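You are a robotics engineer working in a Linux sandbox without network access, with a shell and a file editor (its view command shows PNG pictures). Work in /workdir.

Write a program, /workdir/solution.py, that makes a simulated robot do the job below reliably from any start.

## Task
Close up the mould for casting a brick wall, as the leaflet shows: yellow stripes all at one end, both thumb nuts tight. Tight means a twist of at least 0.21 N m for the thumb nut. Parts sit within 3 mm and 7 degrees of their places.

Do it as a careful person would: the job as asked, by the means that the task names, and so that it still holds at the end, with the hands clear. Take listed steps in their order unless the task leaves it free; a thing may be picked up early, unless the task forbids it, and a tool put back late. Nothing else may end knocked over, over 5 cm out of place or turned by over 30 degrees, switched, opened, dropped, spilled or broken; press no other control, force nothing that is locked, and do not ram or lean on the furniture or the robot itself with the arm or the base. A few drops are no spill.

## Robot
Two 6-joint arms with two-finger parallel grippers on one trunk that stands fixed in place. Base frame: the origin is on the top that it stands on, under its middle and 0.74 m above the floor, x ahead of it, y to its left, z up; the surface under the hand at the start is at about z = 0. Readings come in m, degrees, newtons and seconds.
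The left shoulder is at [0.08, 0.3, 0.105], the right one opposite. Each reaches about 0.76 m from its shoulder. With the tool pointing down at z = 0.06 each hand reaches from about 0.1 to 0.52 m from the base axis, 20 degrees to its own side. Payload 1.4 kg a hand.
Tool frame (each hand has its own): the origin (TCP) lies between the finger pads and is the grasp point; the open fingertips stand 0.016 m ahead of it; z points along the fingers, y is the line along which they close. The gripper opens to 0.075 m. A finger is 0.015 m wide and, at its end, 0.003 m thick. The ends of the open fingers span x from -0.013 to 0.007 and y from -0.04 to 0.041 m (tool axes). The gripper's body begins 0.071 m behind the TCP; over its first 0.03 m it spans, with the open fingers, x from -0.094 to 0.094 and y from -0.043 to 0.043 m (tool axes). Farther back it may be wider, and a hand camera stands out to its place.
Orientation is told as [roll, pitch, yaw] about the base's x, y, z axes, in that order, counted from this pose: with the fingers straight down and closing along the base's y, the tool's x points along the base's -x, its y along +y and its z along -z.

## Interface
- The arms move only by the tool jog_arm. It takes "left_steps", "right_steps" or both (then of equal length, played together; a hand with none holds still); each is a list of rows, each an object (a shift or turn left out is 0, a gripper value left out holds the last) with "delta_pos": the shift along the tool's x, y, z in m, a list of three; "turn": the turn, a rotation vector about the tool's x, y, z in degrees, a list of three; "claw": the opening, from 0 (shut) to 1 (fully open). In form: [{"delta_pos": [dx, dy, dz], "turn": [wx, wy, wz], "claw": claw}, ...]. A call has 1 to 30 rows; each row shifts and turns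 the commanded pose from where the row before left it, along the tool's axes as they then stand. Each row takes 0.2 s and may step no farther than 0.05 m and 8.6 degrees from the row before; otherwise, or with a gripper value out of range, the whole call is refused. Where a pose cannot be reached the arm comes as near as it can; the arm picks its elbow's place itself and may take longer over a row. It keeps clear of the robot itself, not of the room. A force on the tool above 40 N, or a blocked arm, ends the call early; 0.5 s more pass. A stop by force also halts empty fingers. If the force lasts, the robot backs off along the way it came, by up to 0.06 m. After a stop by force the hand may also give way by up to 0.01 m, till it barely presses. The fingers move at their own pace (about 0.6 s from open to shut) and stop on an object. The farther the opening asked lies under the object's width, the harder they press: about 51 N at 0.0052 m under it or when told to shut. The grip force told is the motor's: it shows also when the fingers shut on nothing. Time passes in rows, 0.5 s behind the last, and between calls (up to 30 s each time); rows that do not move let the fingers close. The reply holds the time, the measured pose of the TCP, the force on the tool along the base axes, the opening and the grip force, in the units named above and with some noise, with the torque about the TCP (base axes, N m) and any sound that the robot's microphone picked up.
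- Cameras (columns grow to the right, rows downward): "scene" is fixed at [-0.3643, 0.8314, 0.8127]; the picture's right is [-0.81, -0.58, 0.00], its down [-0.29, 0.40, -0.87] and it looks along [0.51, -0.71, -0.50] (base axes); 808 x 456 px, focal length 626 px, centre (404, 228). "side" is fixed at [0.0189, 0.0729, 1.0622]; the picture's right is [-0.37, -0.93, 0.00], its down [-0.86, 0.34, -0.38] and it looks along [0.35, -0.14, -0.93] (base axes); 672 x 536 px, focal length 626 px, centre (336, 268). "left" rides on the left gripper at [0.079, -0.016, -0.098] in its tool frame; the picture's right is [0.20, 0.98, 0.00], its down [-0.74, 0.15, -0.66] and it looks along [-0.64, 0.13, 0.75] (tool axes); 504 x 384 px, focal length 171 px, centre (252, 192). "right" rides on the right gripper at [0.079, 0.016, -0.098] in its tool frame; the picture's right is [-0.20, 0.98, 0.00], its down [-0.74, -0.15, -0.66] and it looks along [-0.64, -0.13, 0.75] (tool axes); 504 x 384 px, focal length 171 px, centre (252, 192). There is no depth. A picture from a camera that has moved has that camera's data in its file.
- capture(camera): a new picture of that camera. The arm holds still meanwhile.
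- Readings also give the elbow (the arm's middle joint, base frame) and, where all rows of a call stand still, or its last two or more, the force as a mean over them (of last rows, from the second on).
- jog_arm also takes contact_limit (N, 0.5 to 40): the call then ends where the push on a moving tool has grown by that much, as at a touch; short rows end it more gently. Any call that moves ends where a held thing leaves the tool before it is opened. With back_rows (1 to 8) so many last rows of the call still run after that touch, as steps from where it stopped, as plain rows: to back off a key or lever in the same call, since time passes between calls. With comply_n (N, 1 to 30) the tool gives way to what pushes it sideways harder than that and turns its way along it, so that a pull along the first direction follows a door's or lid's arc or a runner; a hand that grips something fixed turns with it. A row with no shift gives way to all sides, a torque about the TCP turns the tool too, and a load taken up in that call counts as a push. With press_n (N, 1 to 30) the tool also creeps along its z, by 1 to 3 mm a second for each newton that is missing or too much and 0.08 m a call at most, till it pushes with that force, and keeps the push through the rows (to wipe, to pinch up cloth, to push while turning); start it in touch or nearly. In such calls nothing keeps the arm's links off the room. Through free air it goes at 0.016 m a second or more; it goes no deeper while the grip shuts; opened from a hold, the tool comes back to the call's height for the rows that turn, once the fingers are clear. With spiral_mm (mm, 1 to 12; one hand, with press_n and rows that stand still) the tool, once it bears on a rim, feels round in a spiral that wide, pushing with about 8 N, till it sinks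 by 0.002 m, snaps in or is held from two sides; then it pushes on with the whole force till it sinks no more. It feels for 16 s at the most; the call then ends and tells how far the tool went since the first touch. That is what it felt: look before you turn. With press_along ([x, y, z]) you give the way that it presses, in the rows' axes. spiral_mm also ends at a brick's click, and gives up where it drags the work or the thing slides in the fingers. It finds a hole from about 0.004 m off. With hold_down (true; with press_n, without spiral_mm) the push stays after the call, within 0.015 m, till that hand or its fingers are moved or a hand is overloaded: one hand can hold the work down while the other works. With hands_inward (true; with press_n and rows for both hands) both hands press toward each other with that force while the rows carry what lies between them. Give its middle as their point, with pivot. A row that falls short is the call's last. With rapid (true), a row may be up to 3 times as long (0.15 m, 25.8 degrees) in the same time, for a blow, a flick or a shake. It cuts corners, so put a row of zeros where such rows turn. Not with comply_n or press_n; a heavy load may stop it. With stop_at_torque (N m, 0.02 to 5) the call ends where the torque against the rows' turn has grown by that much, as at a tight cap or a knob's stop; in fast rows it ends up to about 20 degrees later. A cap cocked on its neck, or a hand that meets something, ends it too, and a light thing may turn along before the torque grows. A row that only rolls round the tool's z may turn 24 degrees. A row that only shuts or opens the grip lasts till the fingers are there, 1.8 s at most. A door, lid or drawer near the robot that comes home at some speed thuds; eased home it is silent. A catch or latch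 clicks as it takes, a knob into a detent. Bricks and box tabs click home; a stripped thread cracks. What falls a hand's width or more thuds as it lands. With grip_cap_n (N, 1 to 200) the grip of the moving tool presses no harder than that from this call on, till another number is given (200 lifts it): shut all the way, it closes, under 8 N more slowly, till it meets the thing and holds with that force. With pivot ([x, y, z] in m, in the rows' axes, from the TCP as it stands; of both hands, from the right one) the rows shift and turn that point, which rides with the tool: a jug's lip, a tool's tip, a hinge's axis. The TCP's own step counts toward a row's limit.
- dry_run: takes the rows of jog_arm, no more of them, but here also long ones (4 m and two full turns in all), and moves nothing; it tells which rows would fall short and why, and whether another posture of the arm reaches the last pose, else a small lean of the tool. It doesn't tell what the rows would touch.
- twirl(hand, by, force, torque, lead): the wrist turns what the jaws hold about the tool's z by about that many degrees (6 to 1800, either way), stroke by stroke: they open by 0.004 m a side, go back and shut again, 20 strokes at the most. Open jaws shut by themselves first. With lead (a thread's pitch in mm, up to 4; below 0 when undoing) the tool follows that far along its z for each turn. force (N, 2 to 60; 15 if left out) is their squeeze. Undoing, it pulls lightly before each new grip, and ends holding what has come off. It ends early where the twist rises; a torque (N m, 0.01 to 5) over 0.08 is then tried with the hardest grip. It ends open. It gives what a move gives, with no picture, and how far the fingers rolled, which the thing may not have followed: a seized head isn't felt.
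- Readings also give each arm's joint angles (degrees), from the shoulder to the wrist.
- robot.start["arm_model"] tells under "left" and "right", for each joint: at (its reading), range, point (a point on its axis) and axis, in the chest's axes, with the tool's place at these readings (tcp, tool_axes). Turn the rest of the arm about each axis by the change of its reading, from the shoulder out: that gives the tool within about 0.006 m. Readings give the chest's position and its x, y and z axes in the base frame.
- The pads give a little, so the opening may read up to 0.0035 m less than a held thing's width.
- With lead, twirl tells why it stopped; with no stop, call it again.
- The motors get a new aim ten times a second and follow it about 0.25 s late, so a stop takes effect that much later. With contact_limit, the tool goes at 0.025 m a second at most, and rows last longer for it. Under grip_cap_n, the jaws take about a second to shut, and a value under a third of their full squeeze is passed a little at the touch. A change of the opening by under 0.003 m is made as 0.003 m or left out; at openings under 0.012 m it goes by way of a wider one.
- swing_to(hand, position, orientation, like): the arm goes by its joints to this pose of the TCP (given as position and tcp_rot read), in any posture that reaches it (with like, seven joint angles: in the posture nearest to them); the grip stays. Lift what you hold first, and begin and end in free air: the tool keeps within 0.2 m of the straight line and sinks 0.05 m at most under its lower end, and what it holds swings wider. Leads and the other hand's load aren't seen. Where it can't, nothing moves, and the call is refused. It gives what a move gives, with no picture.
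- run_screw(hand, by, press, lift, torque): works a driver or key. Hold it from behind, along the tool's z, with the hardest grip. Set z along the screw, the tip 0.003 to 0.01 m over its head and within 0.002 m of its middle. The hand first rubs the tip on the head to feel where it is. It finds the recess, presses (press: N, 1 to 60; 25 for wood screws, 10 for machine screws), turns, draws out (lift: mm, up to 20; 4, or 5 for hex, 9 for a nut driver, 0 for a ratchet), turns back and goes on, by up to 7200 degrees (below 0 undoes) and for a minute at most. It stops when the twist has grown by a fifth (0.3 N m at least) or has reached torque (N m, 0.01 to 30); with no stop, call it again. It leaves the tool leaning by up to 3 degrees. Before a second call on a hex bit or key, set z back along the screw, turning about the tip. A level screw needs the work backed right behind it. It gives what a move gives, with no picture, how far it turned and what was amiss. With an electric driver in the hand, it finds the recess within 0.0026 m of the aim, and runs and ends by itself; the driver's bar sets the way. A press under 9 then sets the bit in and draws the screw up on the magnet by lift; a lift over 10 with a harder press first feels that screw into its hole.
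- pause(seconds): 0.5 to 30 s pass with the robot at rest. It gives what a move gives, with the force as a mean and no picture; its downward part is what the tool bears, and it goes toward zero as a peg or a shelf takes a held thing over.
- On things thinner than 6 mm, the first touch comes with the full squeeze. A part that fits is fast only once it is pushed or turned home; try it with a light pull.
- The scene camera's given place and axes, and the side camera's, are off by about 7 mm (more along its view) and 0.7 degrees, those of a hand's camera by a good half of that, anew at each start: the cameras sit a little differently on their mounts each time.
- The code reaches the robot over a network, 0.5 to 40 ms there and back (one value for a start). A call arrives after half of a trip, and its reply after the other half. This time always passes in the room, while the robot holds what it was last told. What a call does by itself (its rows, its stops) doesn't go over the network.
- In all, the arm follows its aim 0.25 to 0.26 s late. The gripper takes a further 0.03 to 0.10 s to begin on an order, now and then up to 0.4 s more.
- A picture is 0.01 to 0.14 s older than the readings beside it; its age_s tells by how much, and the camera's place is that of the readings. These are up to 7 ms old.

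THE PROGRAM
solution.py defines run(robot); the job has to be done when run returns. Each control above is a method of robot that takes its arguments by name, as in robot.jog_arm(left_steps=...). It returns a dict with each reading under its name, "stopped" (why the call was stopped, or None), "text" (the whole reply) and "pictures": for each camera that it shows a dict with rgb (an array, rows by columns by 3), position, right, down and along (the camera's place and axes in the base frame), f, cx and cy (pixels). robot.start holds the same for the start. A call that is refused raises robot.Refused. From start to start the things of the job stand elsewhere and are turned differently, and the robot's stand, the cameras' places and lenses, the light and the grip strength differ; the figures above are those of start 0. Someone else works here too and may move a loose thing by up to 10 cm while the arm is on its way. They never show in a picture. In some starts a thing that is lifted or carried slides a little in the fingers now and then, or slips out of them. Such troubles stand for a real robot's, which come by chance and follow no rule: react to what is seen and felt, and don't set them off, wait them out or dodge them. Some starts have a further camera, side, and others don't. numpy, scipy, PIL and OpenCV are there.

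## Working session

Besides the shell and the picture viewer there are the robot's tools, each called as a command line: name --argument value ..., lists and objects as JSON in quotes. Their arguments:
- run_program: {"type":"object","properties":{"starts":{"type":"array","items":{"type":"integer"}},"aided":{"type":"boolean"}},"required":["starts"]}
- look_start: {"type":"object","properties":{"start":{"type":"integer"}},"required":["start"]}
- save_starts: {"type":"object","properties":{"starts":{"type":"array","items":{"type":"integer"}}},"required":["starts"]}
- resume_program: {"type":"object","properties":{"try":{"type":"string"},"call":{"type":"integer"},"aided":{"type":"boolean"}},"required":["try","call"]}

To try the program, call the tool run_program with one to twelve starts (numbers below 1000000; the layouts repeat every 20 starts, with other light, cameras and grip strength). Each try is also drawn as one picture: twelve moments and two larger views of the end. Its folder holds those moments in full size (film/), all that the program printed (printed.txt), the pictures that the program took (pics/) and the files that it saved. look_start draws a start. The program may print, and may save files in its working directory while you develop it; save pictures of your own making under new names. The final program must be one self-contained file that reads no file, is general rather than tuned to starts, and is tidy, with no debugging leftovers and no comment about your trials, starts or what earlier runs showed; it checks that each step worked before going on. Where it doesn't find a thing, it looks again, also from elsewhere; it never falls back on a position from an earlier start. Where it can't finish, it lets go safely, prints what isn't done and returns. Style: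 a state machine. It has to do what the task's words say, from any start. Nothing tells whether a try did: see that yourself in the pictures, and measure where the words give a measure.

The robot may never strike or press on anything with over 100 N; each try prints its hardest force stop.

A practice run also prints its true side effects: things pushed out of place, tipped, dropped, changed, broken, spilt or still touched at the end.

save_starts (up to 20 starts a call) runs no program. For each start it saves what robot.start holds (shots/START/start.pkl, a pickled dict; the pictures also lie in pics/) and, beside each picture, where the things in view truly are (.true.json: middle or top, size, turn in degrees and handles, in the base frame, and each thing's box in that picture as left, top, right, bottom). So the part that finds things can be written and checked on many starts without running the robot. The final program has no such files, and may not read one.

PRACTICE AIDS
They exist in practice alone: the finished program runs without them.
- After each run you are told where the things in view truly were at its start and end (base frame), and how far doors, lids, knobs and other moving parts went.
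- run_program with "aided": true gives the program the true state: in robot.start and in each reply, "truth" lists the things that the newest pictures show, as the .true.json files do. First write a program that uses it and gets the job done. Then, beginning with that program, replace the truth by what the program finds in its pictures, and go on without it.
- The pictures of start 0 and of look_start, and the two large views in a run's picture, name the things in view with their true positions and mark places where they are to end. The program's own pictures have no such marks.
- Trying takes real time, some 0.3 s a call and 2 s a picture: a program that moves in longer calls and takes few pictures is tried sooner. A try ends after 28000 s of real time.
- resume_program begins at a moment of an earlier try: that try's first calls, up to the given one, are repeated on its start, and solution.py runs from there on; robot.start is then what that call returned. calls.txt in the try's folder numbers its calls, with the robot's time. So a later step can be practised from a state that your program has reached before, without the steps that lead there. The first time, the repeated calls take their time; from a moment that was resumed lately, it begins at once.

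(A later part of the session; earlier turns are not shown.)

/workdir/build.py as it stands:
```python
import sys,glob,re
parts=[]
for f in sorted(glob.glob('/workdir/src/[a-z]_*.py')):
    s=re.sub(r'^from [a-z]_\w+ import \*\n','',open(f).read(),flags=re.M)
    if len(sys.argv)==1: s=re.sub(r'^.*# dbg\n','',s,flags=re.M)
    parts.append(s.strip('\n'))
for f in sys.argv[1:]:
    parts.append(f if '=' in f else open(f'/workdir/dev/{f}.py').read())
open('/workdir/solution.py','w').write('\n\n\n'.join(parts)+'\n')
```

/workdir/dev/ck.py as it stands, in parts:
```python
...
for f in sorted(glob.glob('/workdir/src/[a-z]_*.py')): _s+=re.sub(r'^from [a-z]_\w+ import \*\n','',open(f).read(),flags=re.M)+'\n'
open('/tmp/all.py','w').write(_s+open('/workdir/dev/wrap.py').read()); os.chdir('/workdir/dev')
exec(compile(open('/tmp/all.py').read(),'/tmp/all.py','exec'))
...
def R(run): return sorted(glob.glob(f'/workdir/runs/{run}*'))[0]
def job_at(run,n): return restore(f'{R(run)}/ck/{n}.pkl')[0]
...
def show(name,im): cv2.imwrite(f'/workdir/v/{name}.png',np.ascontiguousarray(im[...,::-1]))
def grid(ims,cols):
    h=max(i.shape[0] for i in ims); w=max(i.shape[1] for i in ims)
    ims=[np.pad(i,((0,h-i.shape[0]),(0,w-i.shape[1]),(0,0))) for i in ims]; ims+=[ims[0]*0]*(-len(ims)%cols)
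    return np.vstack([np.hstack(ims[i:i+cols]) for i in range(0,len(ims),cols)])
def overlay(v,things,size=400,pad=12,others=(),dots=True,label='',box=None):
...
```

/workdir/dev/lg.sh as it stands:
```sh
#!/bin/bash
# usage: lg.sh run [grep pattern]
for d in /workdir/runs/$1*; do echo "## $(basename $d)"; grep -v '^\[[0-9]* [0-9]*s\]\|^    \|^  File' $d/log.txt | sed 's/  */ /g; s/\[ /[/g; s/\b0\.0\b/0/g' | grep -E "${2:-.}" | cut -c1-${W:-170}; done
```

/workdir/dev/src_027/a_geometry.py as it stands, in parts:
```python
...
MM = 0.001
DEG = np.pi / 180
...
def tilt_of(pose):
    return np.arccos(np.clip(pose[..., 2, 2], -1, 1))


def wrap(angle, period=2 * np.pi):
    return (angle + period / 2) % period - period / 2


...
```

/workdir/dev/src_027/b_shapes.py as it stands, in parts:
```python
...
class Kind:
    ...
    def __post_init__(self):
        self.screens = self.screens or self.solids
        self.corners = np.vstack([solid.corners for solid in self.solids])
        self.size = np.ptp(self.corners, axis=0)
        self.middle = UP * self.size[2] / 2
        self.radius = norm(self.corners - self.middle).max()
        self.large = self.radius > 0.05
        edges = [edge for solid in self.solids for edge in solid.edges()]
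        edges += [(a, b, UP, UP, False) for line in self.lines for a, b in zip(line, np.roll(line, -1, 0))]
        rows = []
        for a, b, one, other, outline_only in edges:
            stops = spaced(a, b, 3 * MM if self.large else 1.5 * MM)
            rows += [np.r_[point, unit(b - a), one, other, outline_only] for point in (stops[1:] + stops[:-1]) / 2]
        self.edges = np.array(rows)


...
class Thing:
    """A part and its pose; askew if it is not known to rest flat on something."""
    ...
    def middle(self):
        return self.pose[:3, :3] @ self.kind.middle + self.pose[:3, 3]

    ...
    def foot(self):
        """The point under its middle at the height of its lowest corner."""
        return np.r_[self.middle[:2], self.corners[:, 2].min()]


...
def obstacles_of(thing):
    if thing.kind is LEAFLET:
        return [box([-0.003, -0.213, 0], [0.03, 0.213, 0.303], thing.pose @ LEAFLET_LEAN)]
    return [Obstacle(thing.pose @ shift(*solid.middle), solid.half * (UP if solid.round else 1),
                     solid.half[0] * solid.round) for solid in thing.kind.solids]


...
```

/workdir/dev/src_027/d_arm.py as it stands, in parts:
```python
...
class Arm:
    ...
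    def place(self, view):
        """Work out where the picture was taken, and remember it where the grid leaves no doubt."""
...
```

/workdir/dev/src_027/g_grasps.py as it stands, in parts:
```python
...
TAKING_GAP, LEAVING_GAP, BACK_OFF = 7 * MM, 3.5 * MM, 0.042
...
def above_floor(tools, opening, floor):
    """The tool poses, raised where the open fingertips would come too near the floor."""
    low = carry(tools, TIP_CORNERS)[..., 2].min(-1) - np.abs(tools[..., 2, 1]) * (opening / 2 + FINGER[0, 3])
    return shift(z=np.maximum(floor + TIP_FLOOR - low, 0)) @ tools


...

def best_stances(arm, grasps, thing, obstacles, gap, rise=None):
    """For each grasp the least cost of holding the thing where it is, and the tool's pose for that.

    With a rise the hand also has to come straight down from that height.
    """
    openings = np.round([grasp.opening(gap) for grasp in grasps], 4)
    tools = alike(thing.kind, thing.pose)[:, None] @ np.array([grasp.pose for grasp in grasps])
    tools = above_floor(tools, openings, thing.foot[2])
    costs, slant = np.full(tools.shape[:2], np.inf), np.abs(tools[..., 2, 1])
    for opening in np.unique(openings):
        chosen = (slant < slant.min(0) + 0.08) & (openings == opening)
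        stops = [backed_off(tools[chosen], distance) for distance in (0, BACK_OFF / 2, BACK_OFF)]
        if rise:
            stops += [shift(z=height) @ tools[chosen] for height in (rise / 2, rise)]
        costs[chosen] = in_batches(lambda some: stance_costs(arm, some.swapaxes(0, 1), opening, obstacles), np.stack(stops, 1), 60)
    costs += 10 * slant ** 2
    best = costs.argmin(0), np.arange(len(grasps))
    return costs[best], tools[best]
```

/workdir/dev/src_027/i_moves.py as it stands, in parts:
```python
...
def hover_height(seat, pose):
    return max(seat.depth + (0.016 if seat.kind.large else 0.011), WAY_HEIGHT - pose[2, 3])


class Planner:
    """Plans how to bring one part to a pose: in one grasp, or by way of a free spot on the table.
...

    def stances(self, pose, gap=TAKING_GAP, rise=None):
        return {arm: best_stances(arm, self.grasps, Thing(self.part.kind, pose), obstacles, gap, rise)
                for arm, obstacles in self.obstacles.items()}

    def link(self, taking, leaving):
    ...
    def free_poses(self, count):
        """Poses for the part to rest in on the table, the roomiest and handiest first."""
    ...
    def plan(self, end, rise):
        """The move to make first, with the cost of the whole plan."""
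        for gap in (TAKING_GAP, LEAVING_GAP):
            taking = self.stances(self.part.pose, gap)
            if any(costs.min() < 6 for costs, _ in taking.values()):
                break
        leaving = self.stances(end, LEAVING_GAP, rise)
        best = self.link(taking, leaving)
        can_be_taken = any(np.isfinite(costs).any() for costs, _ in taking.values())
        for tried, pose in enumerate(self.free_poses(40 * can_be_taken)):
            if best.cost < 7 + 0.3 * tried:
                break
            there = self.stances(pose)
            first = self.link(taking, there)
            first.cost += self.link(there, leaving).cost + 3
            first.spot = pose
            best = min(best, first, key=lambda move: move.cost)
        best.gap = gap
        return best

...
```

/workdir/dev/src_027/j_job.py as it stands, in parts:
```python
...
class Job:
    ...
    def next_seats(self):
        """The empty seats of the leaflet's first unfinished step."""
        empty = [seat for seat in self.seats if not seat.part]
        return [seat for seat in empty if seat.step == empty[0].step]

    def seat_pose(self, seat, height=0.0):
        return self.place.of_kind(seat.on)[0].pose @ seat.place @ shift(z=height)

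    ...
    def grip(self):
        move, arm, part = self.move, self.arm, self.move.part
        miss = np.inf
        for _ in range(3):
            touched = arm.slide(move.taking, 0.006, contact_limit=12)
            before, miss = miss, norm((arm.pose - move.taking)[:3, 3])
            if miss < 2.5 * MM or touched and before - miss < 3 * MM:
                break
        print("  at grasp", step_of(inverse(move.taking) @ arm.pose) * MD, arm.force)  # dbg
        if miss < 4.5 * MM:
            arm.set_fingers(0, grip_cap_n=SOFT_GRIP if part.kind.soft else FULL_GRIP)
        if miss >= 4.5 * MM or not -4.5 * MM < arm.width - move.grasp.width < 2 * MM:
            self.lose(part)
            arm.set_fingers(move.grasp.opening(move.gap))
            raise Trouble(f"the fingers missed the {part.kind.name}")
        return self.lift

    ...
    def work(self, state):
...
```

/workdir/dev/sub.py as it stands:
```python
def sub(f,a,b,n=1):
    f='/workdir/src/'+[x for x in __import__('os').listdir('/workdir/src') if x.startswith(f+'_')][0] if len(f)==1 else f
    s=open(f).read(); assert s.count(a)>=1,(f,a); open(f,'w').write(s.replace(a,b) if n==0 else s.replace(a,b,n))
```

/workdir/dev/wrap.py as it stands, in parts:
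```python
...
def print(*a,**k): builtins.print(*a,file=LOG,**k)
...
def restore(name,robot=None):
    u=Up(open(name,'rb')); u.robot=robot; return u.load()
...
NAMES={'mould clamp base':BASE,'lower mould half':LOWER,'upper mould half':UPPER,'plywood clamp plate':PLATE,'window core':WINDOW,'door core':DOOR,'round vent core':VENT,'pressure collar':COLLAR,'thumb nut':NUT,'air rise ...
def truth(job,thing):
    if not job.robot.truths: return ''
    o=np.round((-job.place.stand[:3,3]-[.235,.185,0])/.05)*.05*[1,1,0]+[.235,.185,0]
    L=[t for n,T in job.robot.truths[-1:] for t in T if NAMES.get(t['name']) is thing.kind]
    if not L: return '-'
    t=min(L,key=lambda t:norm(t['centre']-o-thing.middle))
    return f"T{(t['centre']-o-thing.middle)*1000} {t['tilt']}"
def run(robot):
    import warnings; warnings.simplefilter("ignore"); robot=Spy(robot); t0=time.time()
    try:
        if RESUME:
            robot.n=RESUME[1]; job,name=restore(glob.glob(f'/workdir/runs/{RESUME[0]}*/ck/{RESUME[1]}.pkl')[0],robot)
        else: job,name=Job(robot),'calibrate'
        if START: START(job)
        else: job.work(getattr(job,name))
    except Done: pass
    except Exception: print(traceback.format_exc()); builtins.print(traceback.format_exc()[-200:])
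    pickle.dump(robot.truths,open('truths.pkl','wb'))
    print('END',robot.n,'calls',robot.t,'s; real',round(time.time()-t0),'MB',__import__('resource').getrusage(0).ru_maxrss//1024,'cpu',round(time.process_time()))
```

run_program --starts '[126,127,130,131,132,133,134,135]' --aided true

```text
start 126: the program ran to its end; ended at 186 s after 139 calls; force stops 0; side effects: none; picture: runs/027_start126/film.png
truly, at the start (base frame, m): mould clamp base middle [0.293, -0.234, 0.04], turned -89.0 degrees; lower mould half middle [0.142, -0.079, 0.009], turned -74.0 degrees; window core middle [0.283, 0.003, 0.013], turned 30.0 degrees; door core middle [0.37, -0.138, 0.013], turned -11.0 degrees; window core middle [0.173, 0.033, 0.013], turned -41.0 degrees; round vent core middle [0.225, -0.223, 0.013], turned -146.0 degrees; upper mould half middle [0.435, 0.014, 0.008], turned -98.0 degrees; plywood clamp plate middle [0.43, -0.225, 0.015], turned -90.0 degrees; pressure collar middle [0.195, -0.38, 0.005], turned -16.0 degrees; pouring cup middle [0.359, -0.44, 0.018], turned -17.0 degrees; air riser middle [0.219, -0.18, 0.019], turned -175.0 degrees; air riser middle [0.346, -0.485, 0.019], turned -70.0 degrees; thumb nut middle [0.293, -0.393, 0.008], turned -113.0 degrees; thumb nut middle [0.303, -0.466, 0.008], turned -24.0 degrees; slate roof middle [0.43, 0.235, 0.026], turned -90.0 degrees; grooved timber post middle [0.31, 0.273, 0.041], turned -90.0 degrees
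truly, at the end (base frame, m): mould clamp base middle [0.293, -0.234, 0.04], turned -89.0 degrees; lower mould half middle [0.142, -0.079, 0.009], turned -74.0 degrees; window core middle [0.283, 0.003, 0.013], turned 30.0 degrees; door core middle [0.37, -0.138, 0.013], turned -11.0 degrees; window core middle [0.173, 0.033, 0.013], turned -41.0 degrees; round vent core middle [0.225, -0.223, 0.013], turned -146.0 degrees; upper mould half middle [0.435, 0.014, 0.008], turned -98.0 degrees; plywood clamp plate middle [0.43, -0.225, 0.015], turned -90.0 degrees; pressure collar middle [0.132, -0.381, 0.005], turned -165.0 degrees; pressure collar middle [0.195, -0.38, 0.005], turned -16.0 degrees; pouring cup middle [0.359, -0.44, 0.018], turned -17.0 degrees; air riser middle [0.219, -0.18, 0.019], turned -175.0 degrees; air riser middle [0.346, -0.485, 0.019], turned -70.0 degrees; thumb nut middle [0.293, -0.393, 0.008], turned -113.0 degrees; thumb nut middle [0.303, -0.466, 0.008], turned -24.0 degrees; grooved timber post middle [0.26, 0.273, 0.041], turned -90.0 degrees
                   ~~~~~^^^^^^^^^^^^^
  File "solution.py", line 2494, in truth
    if not job.robot.truths: return ''
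           ^^^^^^^^^
AttributeError: 'Workplace' object has no attribute 'robot'

start 127: the program ran to its end; ended at 193 s after 80 calls; force stops 0; side effects: none; picture: runs/027_start127/film.png
truly, at the start (base frame, m): mould clamp base middle [0.221, -0.185, 0.04], turned 92.0 degrees; lower mould half middle [0.128, 0.08, 0.009], turned 94.0 degrees; window core middle [0.286, 0.003, 0.013], turned 47.0 degrees; door core middle [0.269, 0.132, 0.013], turned -145.0 degrees; window core middle [0.1, -0.153, 0.013], turned -130.0 degrees; round vent core middle [0.146, -0.12, 0.013], turned 55.0 degrees; upper mould half middle [0.346, 0.154, 0.008], turned 80.0 degrees; plywood clamp plate middle [0.38, -0.125, 0.015], turned -90.0 degrees; pressure collar middle [0.442, -0.279, 0.005], turned -114.0 degrees; pressure collar middle [0.319, -0.371, 0.005], turned 148.0 degrees; pouring cup middle [0.3, -0.05, 0.018], turned -20.0 degrees; air riser middle [0.499, -0.388, 0.019], turned 96.0 degrees; air riser middle [0.323, -0.246, 0.019], turned -94.0 degrees; thumb nut middle [0.214, -0.341, 0.008], turned 66.0 degrees; thumb nut middle [0.283, -0.42, 0.008], turned 77.0 degrees; slate roof middle [0.38, 0.335, 0.026], turned -90.0 degrees
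truly, at the end (base frame, m): mould clamp base middle [0.221, -0.185, 0.04], turned 92.0 degrees; lower mould half middle [0.128, 0.08, 0.009], turned 94.0 degrees; window core middle [0.286, 0.003, 0.013], turned 47.0 degrees; door core middle [0.269, 0.132, 0.013], turned -145.0 degrees; window core middle [0.1, -0.153, 0.013], turned -130.0 degrees; round vent core middle [0.146, -0.12, 0.013], turned 55.0 degrees; upper mould half middle [0.346, 0.154, 0.008], turned 80.0 degrees; plywood clamp plate middle [0.38, -0.125, 0.015], turned -90.0 degrees; pressure collar middle [0.442, -0.279, 0.005], turned -114.0 degrees; pressure collar middle [0.319, -0.371, 0.005], turned 148.0 degrees; pouring cup middle [0.3, -0.05, 0.018], turned -20.0 degrees; air riser middle [0.499, -0.388, 0.019], turned 96.0 degrees; air riser middle [0.323, -0.246, 0.019], turned -94.0 degrees; thumb nut middle [0.214, -0.341, 0.008], turned 66.0 degrees; thumb nut middle [0.283, -0.42, 0.008], turned 77.0 degrees; grooved timber post middle [0.26, 0.325, 0.041], turned -90.0 degrees
                   ~~~~~^^^^^^^^^^^^^
  File "solution.py", line 2494, in truth
    if not job.robot.truths: return ''
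           ^^^^^^^^^
AttributeError: 'Workplace' object has no attribute 'robot'

start 130: the program ran to its end; ended at 168 s after 104 calls; force stops 0; side effects: none; picture: runs/027_start130/film.png
truly, at the start (base frame, m): mould clamp base middle [0.235, -0.131, 0.04], turned -32.0 degrees; lower mould half middle [0.265, 0.148, 0.009], turned -169.0 degrees; window core middle [0.486, -0.039, 0.013], turned -46.0 degrees; door core middle [0.163, -0.007, 0.013], turned -97.0 degrees; window core middle [0.222, 0.049, 0.013], turned -119.0 degrees; round vent core middle [0.334, 0.216, 0.013], turned 94.0 degrees; upper mould half middle [0.451, 0.159, 0.008], turned -87.0 degrees; plywood clamp plate middle [0.43, -0.125, 0.015], turned -90.0 degrees; pressure collar middle [0.481, -0.347, 0.005], turned -35.0 degrees; pressure collar middle [0.329, -0.297, 0.005], turned -33.0 degrees; pouring cup middle [0.253, -0.35, 0.018], turned -99.0 degrees; air riser middle [0.181, -0.402, 0.019], turned 41.0 degrees; air riser middle [0.223, -0.429, 0.019], turned 56.0 degrees; thumb nut middle [0.265, -0.296, 0.008], turned -140.0 degrees; thumb nut middle [0.312, -0.36, 0.008], turned 86.0 degrees; slate roof middle [0.43, 0.335, 0.026], turned -90.0 degrees
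truly, at the end (base frame, m): mould clamp base middle [0.235, -0.131, 0.04], turned -32.0 degrees; lower mould half middle [0.265, 0.148, 0.009], turned -169.0 degrees; window core middle [0.486, -0.039, 0.013], turned -46.0 degrees; door core middle [0.163, -0.007, 0.013], turned -97.0 degrees; window core middle [0.222, 0.049, 0.013], turned -119.0 degrees; round vent core middle [0.334, 0.216, 0.013], turned 94.0 degrees; upper mould half middle [0.451, 0.159, 0.008], turned -87.0 degrees; plywood clamp plate middle [0.43, -0.125, 0.015], turned -90.0 degrees; pressure collar middle [0.481, -0.347, 0.005], turned -35.0 degrees; pressure collar middle [0.329, -0.297, 0.005], turned -33.0 degrees; pouring cup middle [0.253, -0.35, 0.018], turned -99.0 degrees; air riser middle [0.181, -0.402, 0.019], turned 41.0 degrees; air riser middle [0.223, -0.429, 0.019], turned 56.0 degrees; thumb nut middle [0.265, -0.296, 0.008], turned -140.0 degrees; thumb nut middle [0.312, -0.36, 0.008], turned 86.0 degrees; mould leaflet middle [0.639, -0.12, 0.133], turned -90.0 degrees
                   ~~~~~^^^^^^^^^^^^^
  File "solution.py", line 2494, in truth
    if not job.robot.truths: return ''
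           ^^^^^^^^^
AttributeError: 'Workplace' object has no attribute 'robot'

start 131: the program ran to its end; ended at 166 s after 114 calls; force stops 0; side effects: none; picture: runs/027_start131/film.png
truly, at the start (base frame, m): mould clamp base middle [0.219, -0.069, 0.04], turned 178.0 degrees; lower mould half middle [0.279, 0.124, 0.009], turned -90.0 degrees; window core middle [0.452, 0.016, 0.013], turned -30.0 degrees; door core middle [0.314, 0.014, 0.013], turned -146.0 degrees; window core middle [0.495, -0.108, 0.013], turned 20.0 degrees; round vent core middle [0.221, 0.011, 0.013], turned 22.0 degrees; upper mould half middle [0.427, 0.159, 0.008], turned 166.0 degrees; plywood clamp plate middle [0.43, -0.125, 0.015], turned -90.0 degrees; pressure collar middle [0.228, -0.147, 0.005], turned 163.0 degrees; pressure collar middle [0.277, -0.308, 0.005], turned 74.0 degrees; pouring cup middle [0.344, -0.208, 0.018], turned -115.0 degrees; air riser middle [0.48, -0.298, 0.019], turned -86.0 degrees; air riser middle [0.296, -0.403, 0.019], turned -104.0 degrees; thumb nut middle [0.243, -0.21, 0.008], turned 126.0 degrees; thumb nut middle [0.177, -0.344, 0.008], turned 154.0 degrees; slate roof middle [0.43, 0.335, 0.026], turned -90.0 degrees
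truly, at the end (base frame, m): mould clamp base middle [0.219, -0.069, 0.04], turned 178.0 degrees; lower mould half middle [0.279, 0.124, 0.009], turned -90.0 degrees; window core middle [0.452, 0.016, 0.013], turned -30.0 degrees; door core middle [0.314, 0.014, 0.013], turned -146.0 degrees; window core middle [0.495, -0.108, 0.013], turned 20.0 degrees; round vent core middle [0.221, 0.011, 0.013], turned 22.0 degrees; upper mould half middle [0.427, 0.159, 0.008], turned 166.0 degrees; plywood clamp plate middle [0.43, -0.125, 0.015], turned -90.0 degrees; pressure collar middle [0.228, -0.147, 0.005], turned 163.0 degrees; pressure collar middle [0.277, -0.308, 0.005], turned 74.0 degrees; pouring cup middle [0.344, -0.208, 0.018], turned -115.0 degrees; air riser middle [0.48, -0.298, 0.019], turned -86.0 degrees; air riser middle [0.296, -0.403, 0.019], turned -104.0 degrees; thumb nut middle [0.243, -0.21, 0.008], turned 126.0 degrees; thumb nut middle [0.177, -0.344, 0.008], turned 154.0 degrees; grooved timber post middle [0.26, 0.325, 0.041], turned -90.0 degrees
                   ~~~~~^^^^^^^^^^^^^
  File "solution.py", line 2494, in truth
    if not job.robot.truths: return ''
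           ^^^^^^^^^
AttributeError: 'Workplace' object has no attribute 'robot'

start 132: the program ran to its end; ended at 261 s after 231 calls; force stops 0; side effects: none; picture: runs/027_start132/film.png
truly, at the start (base frame, m): mould clamp base middle [0.163, -0.056, 0.04], turned -106.0 degrees; lower mould half middle [0.183, 0.202, 0.009], turned 161.0 degrees; window core middle [0.276, -0.021, 0.013], turned -107.0 degrees; door core middle [0.554, 0.146, 0.013], turned 156.0 degrees; window core middle [0.288, -0.116, 0.013], turned -18.0 degrees; round vent core middle [0.429, 0.068, 0.013], turned 1.0 degrees; upper mould half middle [0.395, 0.147, 0.008], turned -12.0 degrees; plywood clamp plate middle [0.43, -0.125, 0.015], turned -90.0 degrees; pressure collar middle [0.483, -0.359, 0.005], turned 160.0 degrees; pressure collar middle [0.362, -0.099, 0.005], turned -76.0 degrees; pouring cup middle [0.232, -0.314, 0.018], turned 72.0 degrees; air riser middle [0.187, -0.324, 0.019], turned 175.0 degrees; air riser middle [0.369, -0.166, 0.019], turned 116.0 degrees; thumb nut middle [0.328, -0.213, 0.008], turned 134.0 degrees; thumb nut middle [0.258, -0.223, 0.008], turned -53.0 degrees; slate roof middle [0.43, 0.335, 0.026], turned -90.0 degrees
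truly, at the end (base frame, m): mould clamp base middle [0.163, -0.056, 0.04], turned -106.0 degrees; lower mould half middle [0.163, -0.056, 0.018], turned -106.0 degrees; window core middle [0.276, -0.021, 0.013], turned -107.0 degrees; door core middle [0.554, 0.146, 0.013], turned 156.0 degrees; window core middle [0.172, -0.043, 0.03], turned 87.0 degrees; round vent core middle [0.429, 0.068, 0.013], turned 1.0 degrees; upper mould half middle [0.395, 0.147, 0.008], turned -12.0 degrees; plywood clamp plate middle [0.43, -0.125, 0.015], turned -90.0 degrees; pressure collar middle [0.483, -0.359, 0.005], turned 160.0 degrees; pressure collar middle [0.362, -0.099, 0.005], turned -76.0 degrees; pouring cup middle [0.232, -0.314, 0.018], turned 72.0 degrees; air riser middle [0.187, -0.324, 0.019], turned 175.0 degrees; air riser middle [0.369, -0.166, 0.019], turned 116.0 degrees; thumb nut middle [0.328, -0.213, 0.008], turned 134.0 degrees; thumb nut middle [0.258, -0.223, 0.008], turned -53.0 degrees; grooved timber post middle [0.26, 0.325, 0.041], turned -90.0 degrees
                   ~~~~~^^^^^^^^^^^^^
  File "solution.py", line 2494, in truth
    if not job.robot.truths: return ''
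           ^^^^^^^^^
AttributeError: 'Workplace' object has no attribute 'robot'

start 133: the program ran to its end; ended at 218 s after 79 calls; force stops 0; side effects: none; picture: runs/027_start133/film.png
truly, at the start (base frame, m): mould clamp base middle [0.227, -0.233, 0.04], turned -92.0 degrees; lower mould half middle [0.208, 0.039, 0.009], turned -39.0 degrees; window core middle [0.331, 0.103, 0.013], turned 179.0 degrees; door core middle [0.036, -0.105, 0.013], turned -108.0 degrees; window core middle [0.012, -0.176, 0.013], turned 165.0 degrees; round vent core middle [0.398, -0.234, 0.013], turned -95.0 degrees; upper mould half middle [0.364, -0.019, 0.008], turned -79.0 degrees; plywood clamp plate middle [0.33, -0.225, 0.015], turned -90.0 degrees; pressure collar middle [0.097, -0.43, 0.005], turned 143.0 degrees; pressure collar middle [0.372, -0.407, 0.005], turned -53.0 degrees; pouring cup middle [0.18, -0.399, 0.018], turned 39.0 degrees; air riser middle [0.266, -0.541, 0.019], turned -43.0 degrees; air riser middle [0.39, -0.281, 0.019], turned -138.0 degrees; thumb nut middle [0.255, -0.41, 0.008], turned 116.0 degrees; thumb nut middle [0.152, -0.494, 0.008], turned 133.0 degrees; water butt middle [0.375, 0.366, 0.015], turned -90.0 degrees
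truly, at the end (base frame, m): mould clamp base middle [0.227, -0.233, 0.04], turned -92.0 degrees; lower mould half middle [0.208, 0.039, 0.009], turned -39.0 degrees; window core middle [0.331, 0.103, 0.013], turned 179.0 degrees; door core middle [0.036, -0.105, 0.013], turned -108.0 degrees; window core middle [0.012, -0.176, 0.013], turned 165.0 degrees; round vent core middle [0.398, -0.234, 0.013], turned -95.0 degrees; upper mould half middle [0.364, -0.019, 0.008], turned -79.0 degrees; plywood clamp plate middle [0.33, -0.225, 0.015], turned -90.0 degrees; pressure collar middle [0.097, -0.43, 0.005], turned 143.0 degrees; pressure collar middle [0.372, -0.407, 0.005], turned -53.0 degrees; pouring cup middle [0.18, -0.399, 0.018], turned 39.0 degrees; air riser middle [0.266, -0.541, 0.019], turned -43.0 degrees; air riser middle [0.39, -0.281, 0.019], turned -138.0 degrees; thumb nut middle [0.255, -0.41, 0.008], turned 116.0 degrees; thumb nut middle [0.152, -0.494, 0.008], turned 133.0 degrees; slate roof middle [0.33, 0.235, 0.026], turned -90.0 degrees
                   ~~~~~^^^^^^^^^^^^^
  File "solution.py", line 2494, in truth
    if not job.robot.truths: return ''
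           ^^^^^^^^^
AttributeError: 'Workplace' object has no attribute 'robot'

start 134: the program ran to its end; ended at 171 s after 88 calls; force stops 0; side effects: none; picture: runs/027_start134/film.png
truly, at the start (base frame, m): mould clamp base middle [0.294, -0.134, 0.04], turned -88.0 degrees; lower mould half middle [0.285, 0.107, 0.009], turned -112.0 degrees; window core middle [0.409, 0.225, 0.013], turned -68.0 degrees; door core middle [0.084, 0.072, 0.013], turned 125.0 degrees; window core middle [0.187, -0.18, 0.013], turned -133.0 degrees; round vent core middle [0.364, -0.222, 0.013], turned -38.0 degrees; upper mould half middle [0.433, 0.149, 0.008], turned 3.0 degrees; plywood clamp plate middle [0.43, -0.125, 0.015], turned -90.0 degrees; pressure collar middle [0.375, -0.115, 0.005], turned -60.0 degrees; pressure collar middle [0.56, -0.384, 0.005], turned -68.0 degrees; pouring cup middle [0.193, -0.264, 0.018], turned -55.0 degrees; air riser middle [0.37, -0.162, 0.019], turned 10.0 degrees; air riser middle [0.311, -0.282, 0.019], turned 39.0 degrees; thumb nut middle [0.231, -0.373, 0.008], turned -69.0 degrees; thumb nut middle [0.312, -0.341, 0.008], turned 99.0 degrees; slate roof middle [0.43, 0.335, 0.026], turned -90.0 degrees
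truly, at the end (base frame, m): mould clamp base middle [0.294, -0.134, 0.04], turned -88.0 degrees; lower mould half middle [0.285, 0.107, 0.009], turned -112.0 degrees; window core middle [0.409, 0.225, 0.013], turned -68.0 degrees; door core middle [0.084, 0.072, 0.013], turned 125.0 degrees; window core middle [0.187, -0.18, 0.013], turned -133.0 degrees; round vent core middle [0.364, -0.222, 0.013], turned -38.0 degrees; upper mould half middle [0.433, 0.149, 0.008], turned 3.0 degrees; plywood clamp plate middle [0.43, -0.125, 0.015], turned -90.0 degrees; pressure collar middle [0.375, -0.115, 0.005], turned -60.0 degrees; pressure collar middle [0.56, -0.384, 0.005], turned -68.0 degrees; pouring cup middle [0.193, -0.264, 0.018], turned -55.0 degrees; air riser middle [0.37, -0.162, 0.019], turned 10.0 degrees; air riser middle [0.311, -0.282, 0.019], turned 39.0 degrees; thumb nut middle [0.231, -0.373, 0.008], turned -69.0 degrees; thumb nut middle [0.312, -0.341, 0.008], turned 99.0 degrees; grooved timber post middle [0.26, 0.325, 0.041], turned -90.0 degrees
                   ~~~~~^^^^^^^^^^^^^
  File "solution.py", line 2494, in truth
    if not job.robot.truths: return ''
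           ^^^^^^^^^
AttributeError: 'Workplace' object has no attribute 'robot'

start 135: the program ran to its end; ended at 182 s after 102 calls; force stops 0; side effects: none; picture: runs/027_start135/film.png
truly, at the start (base frame, m): mould clamp base middle [0.164, -0.13, 0.04], turned -2.0 degrees; lower mould half middle [0.216, 0.019, 0.009], turned -167.0 degrees; window core middle [0.32, -0.15, 0.013], turned -10.0 degrees; door core middle [0.286, -0.217, 0.013], turned 8.0 degrees; window core middle [0.144, -0.334, 0.013], turned 96.0 degrees; round vent core middle [0.269, 0.116, 0.013], turned -128.0 degrees; upper mould half middle [0.384, -0.016, 0.008], turned -99.0 degrees; plywood clamp plate middle [0.38, -0.225, 0.015], turned -90.0 degrees; pressure collar middle [0.477, -0.447, 0.005], turned -12.0 degrees; pressure collar middle [0.303, -0.502, 0.005], turned 167.0 degrees; pouring cup middle [0.262, -0.296, 0.018], turned 81.0 degrees; air riser middle [0.216, -0.247, 0.019], turned 77.0 degrees; air riser middle [0.264, -0.255, 0.019], turned 89.0 degrees; thumb nut middle [0.301, -0.417, 0.008], turned -120.0 degrees; thumb nut middle [0.249, -0.42, 0.008], turned -5.0 degrees; slate roof middle [0.38, 0.235, 0.026], turned -90.0 degrees
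truly, at the end (base frame, m): mould clamp base middle [0.164, -0.13, 0.04], turned -2.0 degrees; lower mould half middle [0.216, 0.019, 0.009], turned -167.0 degrees; window core middle [0.32, -0.15, 0.013], turned -10.0 degrees; door core middle [0.286, -0.217, 0.013], turned 8.0 degrees; window core middle [0.144, -0.334, 0.013], turned 96.0 degrees; upper mould half middle [0.384, -0.016, 0.008], turned -99.0 degrees; plywood clamp plate middle [0.38, -0.225, 0.015], turned -90.0 degrees; pressure collar middle [0.477, -0.447, 0.005], turned -12.0 degrees; pressure collar middle [0.303, -0.502, 0.005], turned 167.0 degrees; pouring cup middle [0.262, -0.296, 0.018], turned 81.0 degrees; air riser middle [0.216, -0.247, 0.019], turned 77.0 degrees; air riser middle [0.264, -0.255, 0.019], turned 89.0 degrees; thumb nut middle [0.301, -0.417, 0.008], turned -120.0 degrees; thumb nut middle [0.249, -0.42, 0.008], turned -5.0 degrees; grooved timber post middle [0.21, 0.273, 0.041], turned -90.0 degrees; grooved timber post middle [0.26, 0.273, 0.041], turned -90.0 degrees
                   ~~~~~^^^^^^^^^^^^^
  File "solution.py", line 2494, in truth
    if not job.robot.truths: return ''
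           ^^^^^^^^^
AttributeError: 'Workplace' object has no attribute 'robot'
```

```bash
cd /workdir && cat > /tmp/e.py <<'EOF'
exec(open('/workdir/dev/sub.py').read())
w='/workdir/dev/wrap.py'
sub(w,'''    if not job.robot.truths: return ''
    o=np.round((-job.place.stand''','''    place=getattr(job,'place',job); robot=place.right.robot
    if not robot or not robot.truths: return ''
    o=np.round((-place.stand''')
sub(w,'for n,T in job.robot.truths[-1:] for t in T if NAMES.get(t[\'name\']) is thing.kind]','for n,T in robot.truths[-1:] for t in T if NAMES.get(t[\'name\']) is thing.kind]')
sub(w,'''        else: job.work(getattr(job,name))
''','''        else:
            for _ in range(3):
                try: job.work(getattr(job,name)); break
                except Exception: print(traceback.format_exc()); builtins.print('EXC',traceback.format_exc()[-80:]); name='recover'
''')
EOF
python3 /tmp/e.py; W=150 bash dev/lg.sh 027_start132 '.' | tail -22; python3 build.py wrap 'DROP=lambda j: NUM%2==0 and RNG.random()<.25' 'RESUME=("027_start132",207)' ; ls runs/027_start132/ck | sort -n | tail -3
```

```text
== lower mould half left 4.5 lean 0 relay
 152 approach 0.91 1.36 [-1.3 -0.3 -0] T[1.0 0.1 0] 0
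 at grasp [0 -0.9 -0.9 0 0.1 -0.1] [-0.8 0.5 0.8]
 158 grip 0.83 w54.5 [0.1 -2.3 -0] [-1.5 -2.0 21.9]
== lower mould half right 0.1 lean 8 
 175 approach 0.94 1.36 [-0.1 -0.4 -0] T[0.1 -0.4 0] 0
 at grasp [-1.1 1.3 -0.4 -0 0 -0.2] [-0.6 -1.1 0.6]
 180 grip 0.92 w54.5 [-0.4 0.6 -0] [2.4 0.1 22.6]
 185 sight 0.86 0.90 [0.3 -0] [-0.6 -0.3 0.4 -0.1 -0.1 0.1] [1.7 0.1 34.4 -0.2 0 -0.5] T[0.2 -1.0 0.6] 0
 189 sight 0.92 0.90 [-0.3 0.4] [-0.6 -0.2 0.4 -0.2 -0.1 0.1] [0.1 0.5 6.4 -0.3 0 0.1] T[0.6 -0.8 0.6] 0
 first [-0.1 -0.1 0.3 0.1 -0.1 0] [1.0 1.7 9.2]
 193 sight 0.88 0.90 [0.2 -0.1] [-0.5 -0.3 0.5 -0.2 -1.2 -0.2] [-0.6 0.6 0.7 0.1 1.1 0.1] T[0.3 -0.2 0.3] 1
 199 released 0.95 [-0.6 -0.1 -0 -0 -0 0.2] T[0.3 -0.7 0] 0
== window core right 1.0 lean 0 
 204 approach 0.68 0.49 [-0.1 -0.2 0] T[0.5 -0.7 0.5] 0
 at grasp [1.1 0 -0.4 -0.2 0.1 0] [0.7 0.2 0]
 209 grip 0.61 w15.0 [-0.8 0.9 0] [-3.0 0.3 28.5]
INJECT window core 0.65 [-63.2 -206.8 86.6]
Trouble: injected.
Traceback (most recent call last):
AttributeError: 'Workplace' object has no attribute 'robot'
END 231 calls 260.7 s; real 399 MB 397 cpu 76
210.pkl
213.pkl
215.pkl
```

```bash
cd /workdir && grep -E '^\[21[0-9]' runs/027_start132/log.txt; python3 build.py wrap 'DROP=lambda j: RNG.random()<.3' 'RESUME=("027_start132",215)'
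```

```text
[210 239s] carry
[213 245s] recover
[215 249s] choose
[215 249s] search
```

resume_program --try "027_start132" --call 215 --aided true

```text
start 132: the program ran to its end; ended at 302 s after 52 calls; force stops 0; side effects: wm window0 is still touched; picture: runs/028_start132/film.png
truly, at the start (base frame, m): mould clamp base middle [0.163, -0.056, 0.04], turned -106.0 degrees; lower mould half middle [0.183, 0.202, 0.009], turned 161.0 degrees; window core middle [0.276, -0.021, 0.013], turned -107.0 degrees; door core middle [0.554, 0.146, 0.013], turned 156.0 degrees; window core middle [0.288, -0.116, 0.013], turned -18.0 degrees; round vent core middle [0.429, 0.068, 0.013], turned 1.0 degrees; upper mould half middle [0.395, 0.147, 0.008], turned -12.0 degrees; plywood clamp plate middle [0.43, -0.125, 0.015], turned -90.0 degrees; pressure collar middle [0.483, -0.359, 0.005], turned 160.0 degrees; pressure collar middle [0.362, -0.099, 0.005], turned -76.0 degrees; pouring cup middle [0.232, -0.314, 0.018], turned 72.0 degrees; air riser middle [0.187, -0.324, 0.019], turned 175.0 degrees; air riser middle [0.369, -0.166, 0.019], turned 116.0 degrees; thumb nut middle [0.328, -0.213, 0.008], turned 134.0 degrees; thumb nut middle [0.258, -0.223, 0.008], turned -53.0 degrees; slate roof middle [0.43, 0.335, 0.026], turned -90.0 degrees
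truly, at the end (base frame, m): mould clamp base middle [0.163, -0.056, 0.04], turned -106.0 degrees; lower mould half middle [0.163, -0.056, 0.018], turned -106.0 degrees; window core middle [0.263, -0.064, 0.054], turned -132.0 degrees; door core middle [0.554, 0.146, 0.013], turned 156.0 degrees; window core middle [0.174, -0.039, 0.03], turned -15.0 degrees; round vent core middle [0.429, 0.068, 0.013], turned 1.0 degrees; upper mould half middle [0.395, 0.147, 0.008], turned -12.0 degrees; plywood clamp plate middle [0.43, -0.125, 0.015], turned -90.0 degrees; pressure collar middle [0.483, -0.359, 0.005], turned 160.0 degrees; pressure collar middle [0.362, -0.099, 0.005], turned -76.0 degrees; pouring cup middle [0.232, -0.314, 0.018], turned 72.0 degrees; air riser middle [0.187, -0.324, 0.019], turned 175.0 degrees; air riser middle [0.369, -0.166, 0.019], turned 116.0 degrees; thumb nut middle [0.328, -0.213, 0.008], turned 134.0 degrees; thumb nut middle [0.258, -0.223, 0.008], turned -53.0 degrees; grooved timber post middle [0.26, 0.277, 0.041], turned -90.0 degrees
EXC ~~~~~^~~~~~~
TypeError: can't multiply sequence by non-int of type 'numpy.bool'

EXC ~~~~~^~~~~~~
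TypeError: can't multiply sequence by non-int of type 'numpy.bool'

EXC ~~~~~^~~~~~~
TypeError: can't multiply sequence by non-int of type 'numpy.bool'
```

```bash
cd /workdir && python3 - <<'EOF'
exec(open('/workdir/dev/sub.py').read())
sub('b','self.large = self.radius > 0.05','self.large = bool(self.radius > 0.05)')
EOF
W=170 bash dev/lg.sh 028 '.' | head -24; ls runs/028*/kp
cat > dev/k.py <<'EOF'
exec(open('/workdir/dev/ck.py').read())
ims=[]
for n in sys.argv[2:]:
    views,tag,before,others,thing=restore(f'{R(sys.argv[1])}/kp/{n}.pkl')
    ims+=[overlay(v,[thing],size=300,pad=22,others=others,label=f'{n} {thing.kind.name}') for v in views[:4]]
show('a',grid(ims,4))
EOF
```

```text
## 028_start132
 confirm 219 window core [-62.4 -227.6 29.7] 0.42 0.24 -> 0.78 0.79 True 90 T[-0.6 -0.4 0.3] 90
== window core right inf lean 82 
== window core left 1.3 lean 0 
 238 approach 0.75 0.87 [-0.1 -0.6 -0] T[0.1 -0.1 0.5] 0
 at grasp [-1.3 0.6 -0.5 -0.2 0.1 0.1] [0.4 -0.6 -0.2]
 244 grip 0.83 w15.0 [0.7 -0.5 0] [-0.2 -0.5 28.1]
Traceback (most recent call last):
TypeError: can't multiply sequence by non-int of type 'numpy.bool'
 256 sight 0.92 0.80 [-0.1 0.2] [0.1 -0.1 -0 -0 -0 -0] [1.9 -1.8 27.7 -0.1 0.3 0.1] T[-0.2 0 -0.2] 0
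Traceback (most recent call last):
TypeError: can't multiply sequence by non-int of type 'numpy.bool'
Traceback (most recent call last):
TypeError: can't multiply sequence by non-int of type 'numpy.bool'
END 267 calls 301.3 s; real 52 MB 269 cpu 15
219.pkl
```

```bash
cd /workdir && export OMP_NUM_THREADS=1 OPENBLAS_NUM_THREADS=1; python3 dev/k.py 028 219
```

```text
(no output)
```

View /workdir/v/a.png

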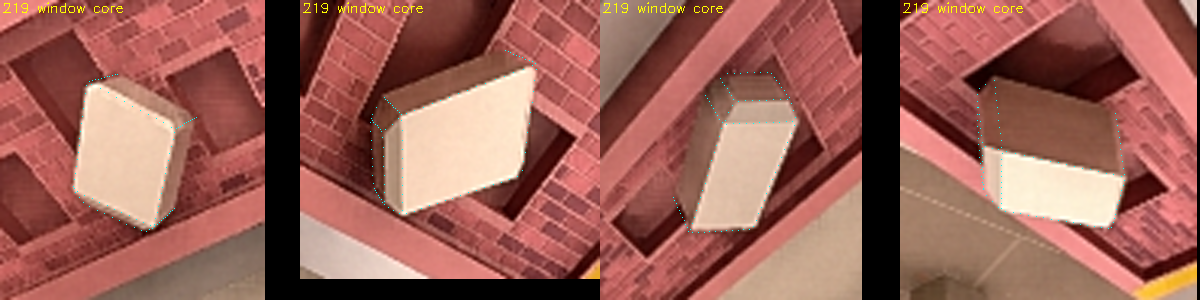

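```bash
cd /workdir && cat > /tmp/e.py <<'EOF'
exec(open('/workdir/dev/sub.py').read())
sub('b','solid.half[0] * solid.round) for solid in thing.kind.solids]','solid.half[0] * solid.round) for solid in thing.kind.screens]')
sub('g','''def best_stances(arm, grasps, thing, obstacles, gap, rise=None):
    """For each grasp the least cost of holding the thing where it is, and the tool's pose for that.

    With a rise the hand also has to come straight down from that height.
    """''','''def best_stances(arm, grasps, thing, obstacles, gap, rise=None, shallow=False):
    """For each grasp the least cost of holding the thing where it is, and the tool's pose for that.

    With a rise the hand also has to come straight down from that height.
    If shallow, the fingertips reach only just below the thing's middle.
    """''')
sub('g','''    tools = above_floor(tools, openings, thing.foot[2])
''','''    floor = thing.foot[2]
    tools = above_floor(tools, openings, floor + shallow * min(thing.middle[2] - floor - 2 * MM, 6 * MM))
''')
sub('i','''    def stances(self, pose, gap=TAKING_GAP, rise=None):
        return {arm: best_stances(arm, self.grasps, Thing(self.part.kind, pose), obstacles, gap, rise)''','''    def stances(self, pose, gap=TAKING_GAP, **more):
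        return {arm: best_stances(arm, self.grasps, Thing(self.part.kind, pose), obstacles, gap, **more)''')
sub('i','''        for gap in (TAKING_GAP, LEAVING_GAP):
            taking = self.stances(self.part.pose, gap)
            if any(costs.min() < 6 for costs, _ in taking.values()):
                break
        leaving = self.stances(end, LEAVING_GAP, rise)
        best = self.link(taking, leaving)
        can_be_taken = any(np.isfinite(costs).any() for costs, _ in taking.values())
        for tried, pose in enumerate(self.free_poses(40 * can_be_taken)):
''','''        choices = []
        for extra, gap, shallow in ((0, TAKING_GAP, False), (2, LEAVING_GAP, False), (4, LEAVING_GAP, True)):
            taking = self.stances(self.part.pose, gap, shallow=shallow)
            choices.append((extra + min(costs.min() for costs, _ in taking.values()), gap, taking))
            if choices[-1][0] < 5:
                break
        least, gap, taking = min(choices, key=lambda choice: choice[0])
        leaving = self.stances(end, LEAVING_GAP, rise=rise)
        best = self.link(taking, leaving)
        for tried, pose in enumerate(self.free_poses(40 if np.isfinite(least) else 0)):
''')
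EOF
python3 /tmp/e.py; cat > dev/t1.py <<'EOF'
exec(open('/workdir/dev/ck.py').read())
job=job_at(sys.argv[1],sys.argv[2]); pl=job.place
t0=time.time()
seat=job.next_seats[0]
for t in job.loose:
  if t.kind is seat.kind:
    print(t.kind.name,t.middle*1000,round(tilt_of(t.pose)/DEG), (t.middle-pl.right.shoulder)*1000)
    P=Planner(pl,t)
    for g,sh in ((TAKING_GAP,0),(LEAVING_GAP,0),(LEAVING_GAP,1)): print({a.side:c.min().round(1) for a,(c,_) in P.stances(t.pose,g,shallow=sh).items()})
    end=job.seat_pose(seat); m=P.plan(end,hover_height(seat,end)); print(m.cost,m.arm.side,m.gap,m.spot is None,180-tilt_of(m.grasp.pose)/DEG,time.time()-t0)
EOF
export OMP_NUM_THREADS=1 OPENBLAS_NUM_THREADS=1; grep plan runs/028*/log.txt; python3 dev/t1.py 028 $(grep -m1 plan runs/028*/log.txt | tr -d '[' | cut -d' ' -f1)
```

```text
[231 261s] plan
window core [  40.92 -205.22   12.50] 0 [221.40 279.42 -90.70]
{'right': np.float64(0.0), 'left': np.float64(0.0)}
{'right': np.float64(0.0), 'left': np.float64(0.0)}
{'right': np.float64(0.0), 'left': np.float64(0.0)}
0.7169587776223717 right 0.007 True 7.500000000000028 0.5283949375152588
window core [ -62.37 -227.63   29.70] 90 [118.10 257.00 -73.50]
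{'right': np.float64(inf), 'left': np.float64(inf)}
{'right': np.float64(inf), 'left': np.float64(inf)}
{'right': np.float64(0.0), 'left': np.float64(inf)}
7.018734683213488 right 0.0035 False 45.0 1.0938334465026855
```

```bash
cd /workdir && python3 build.py wrap 'DROP=lambda j: NUM%2==0 and RNG.random()<.25' && rm -rf dev/src_027 && cp -r src dev/src_029
```

```text
(no output)
```

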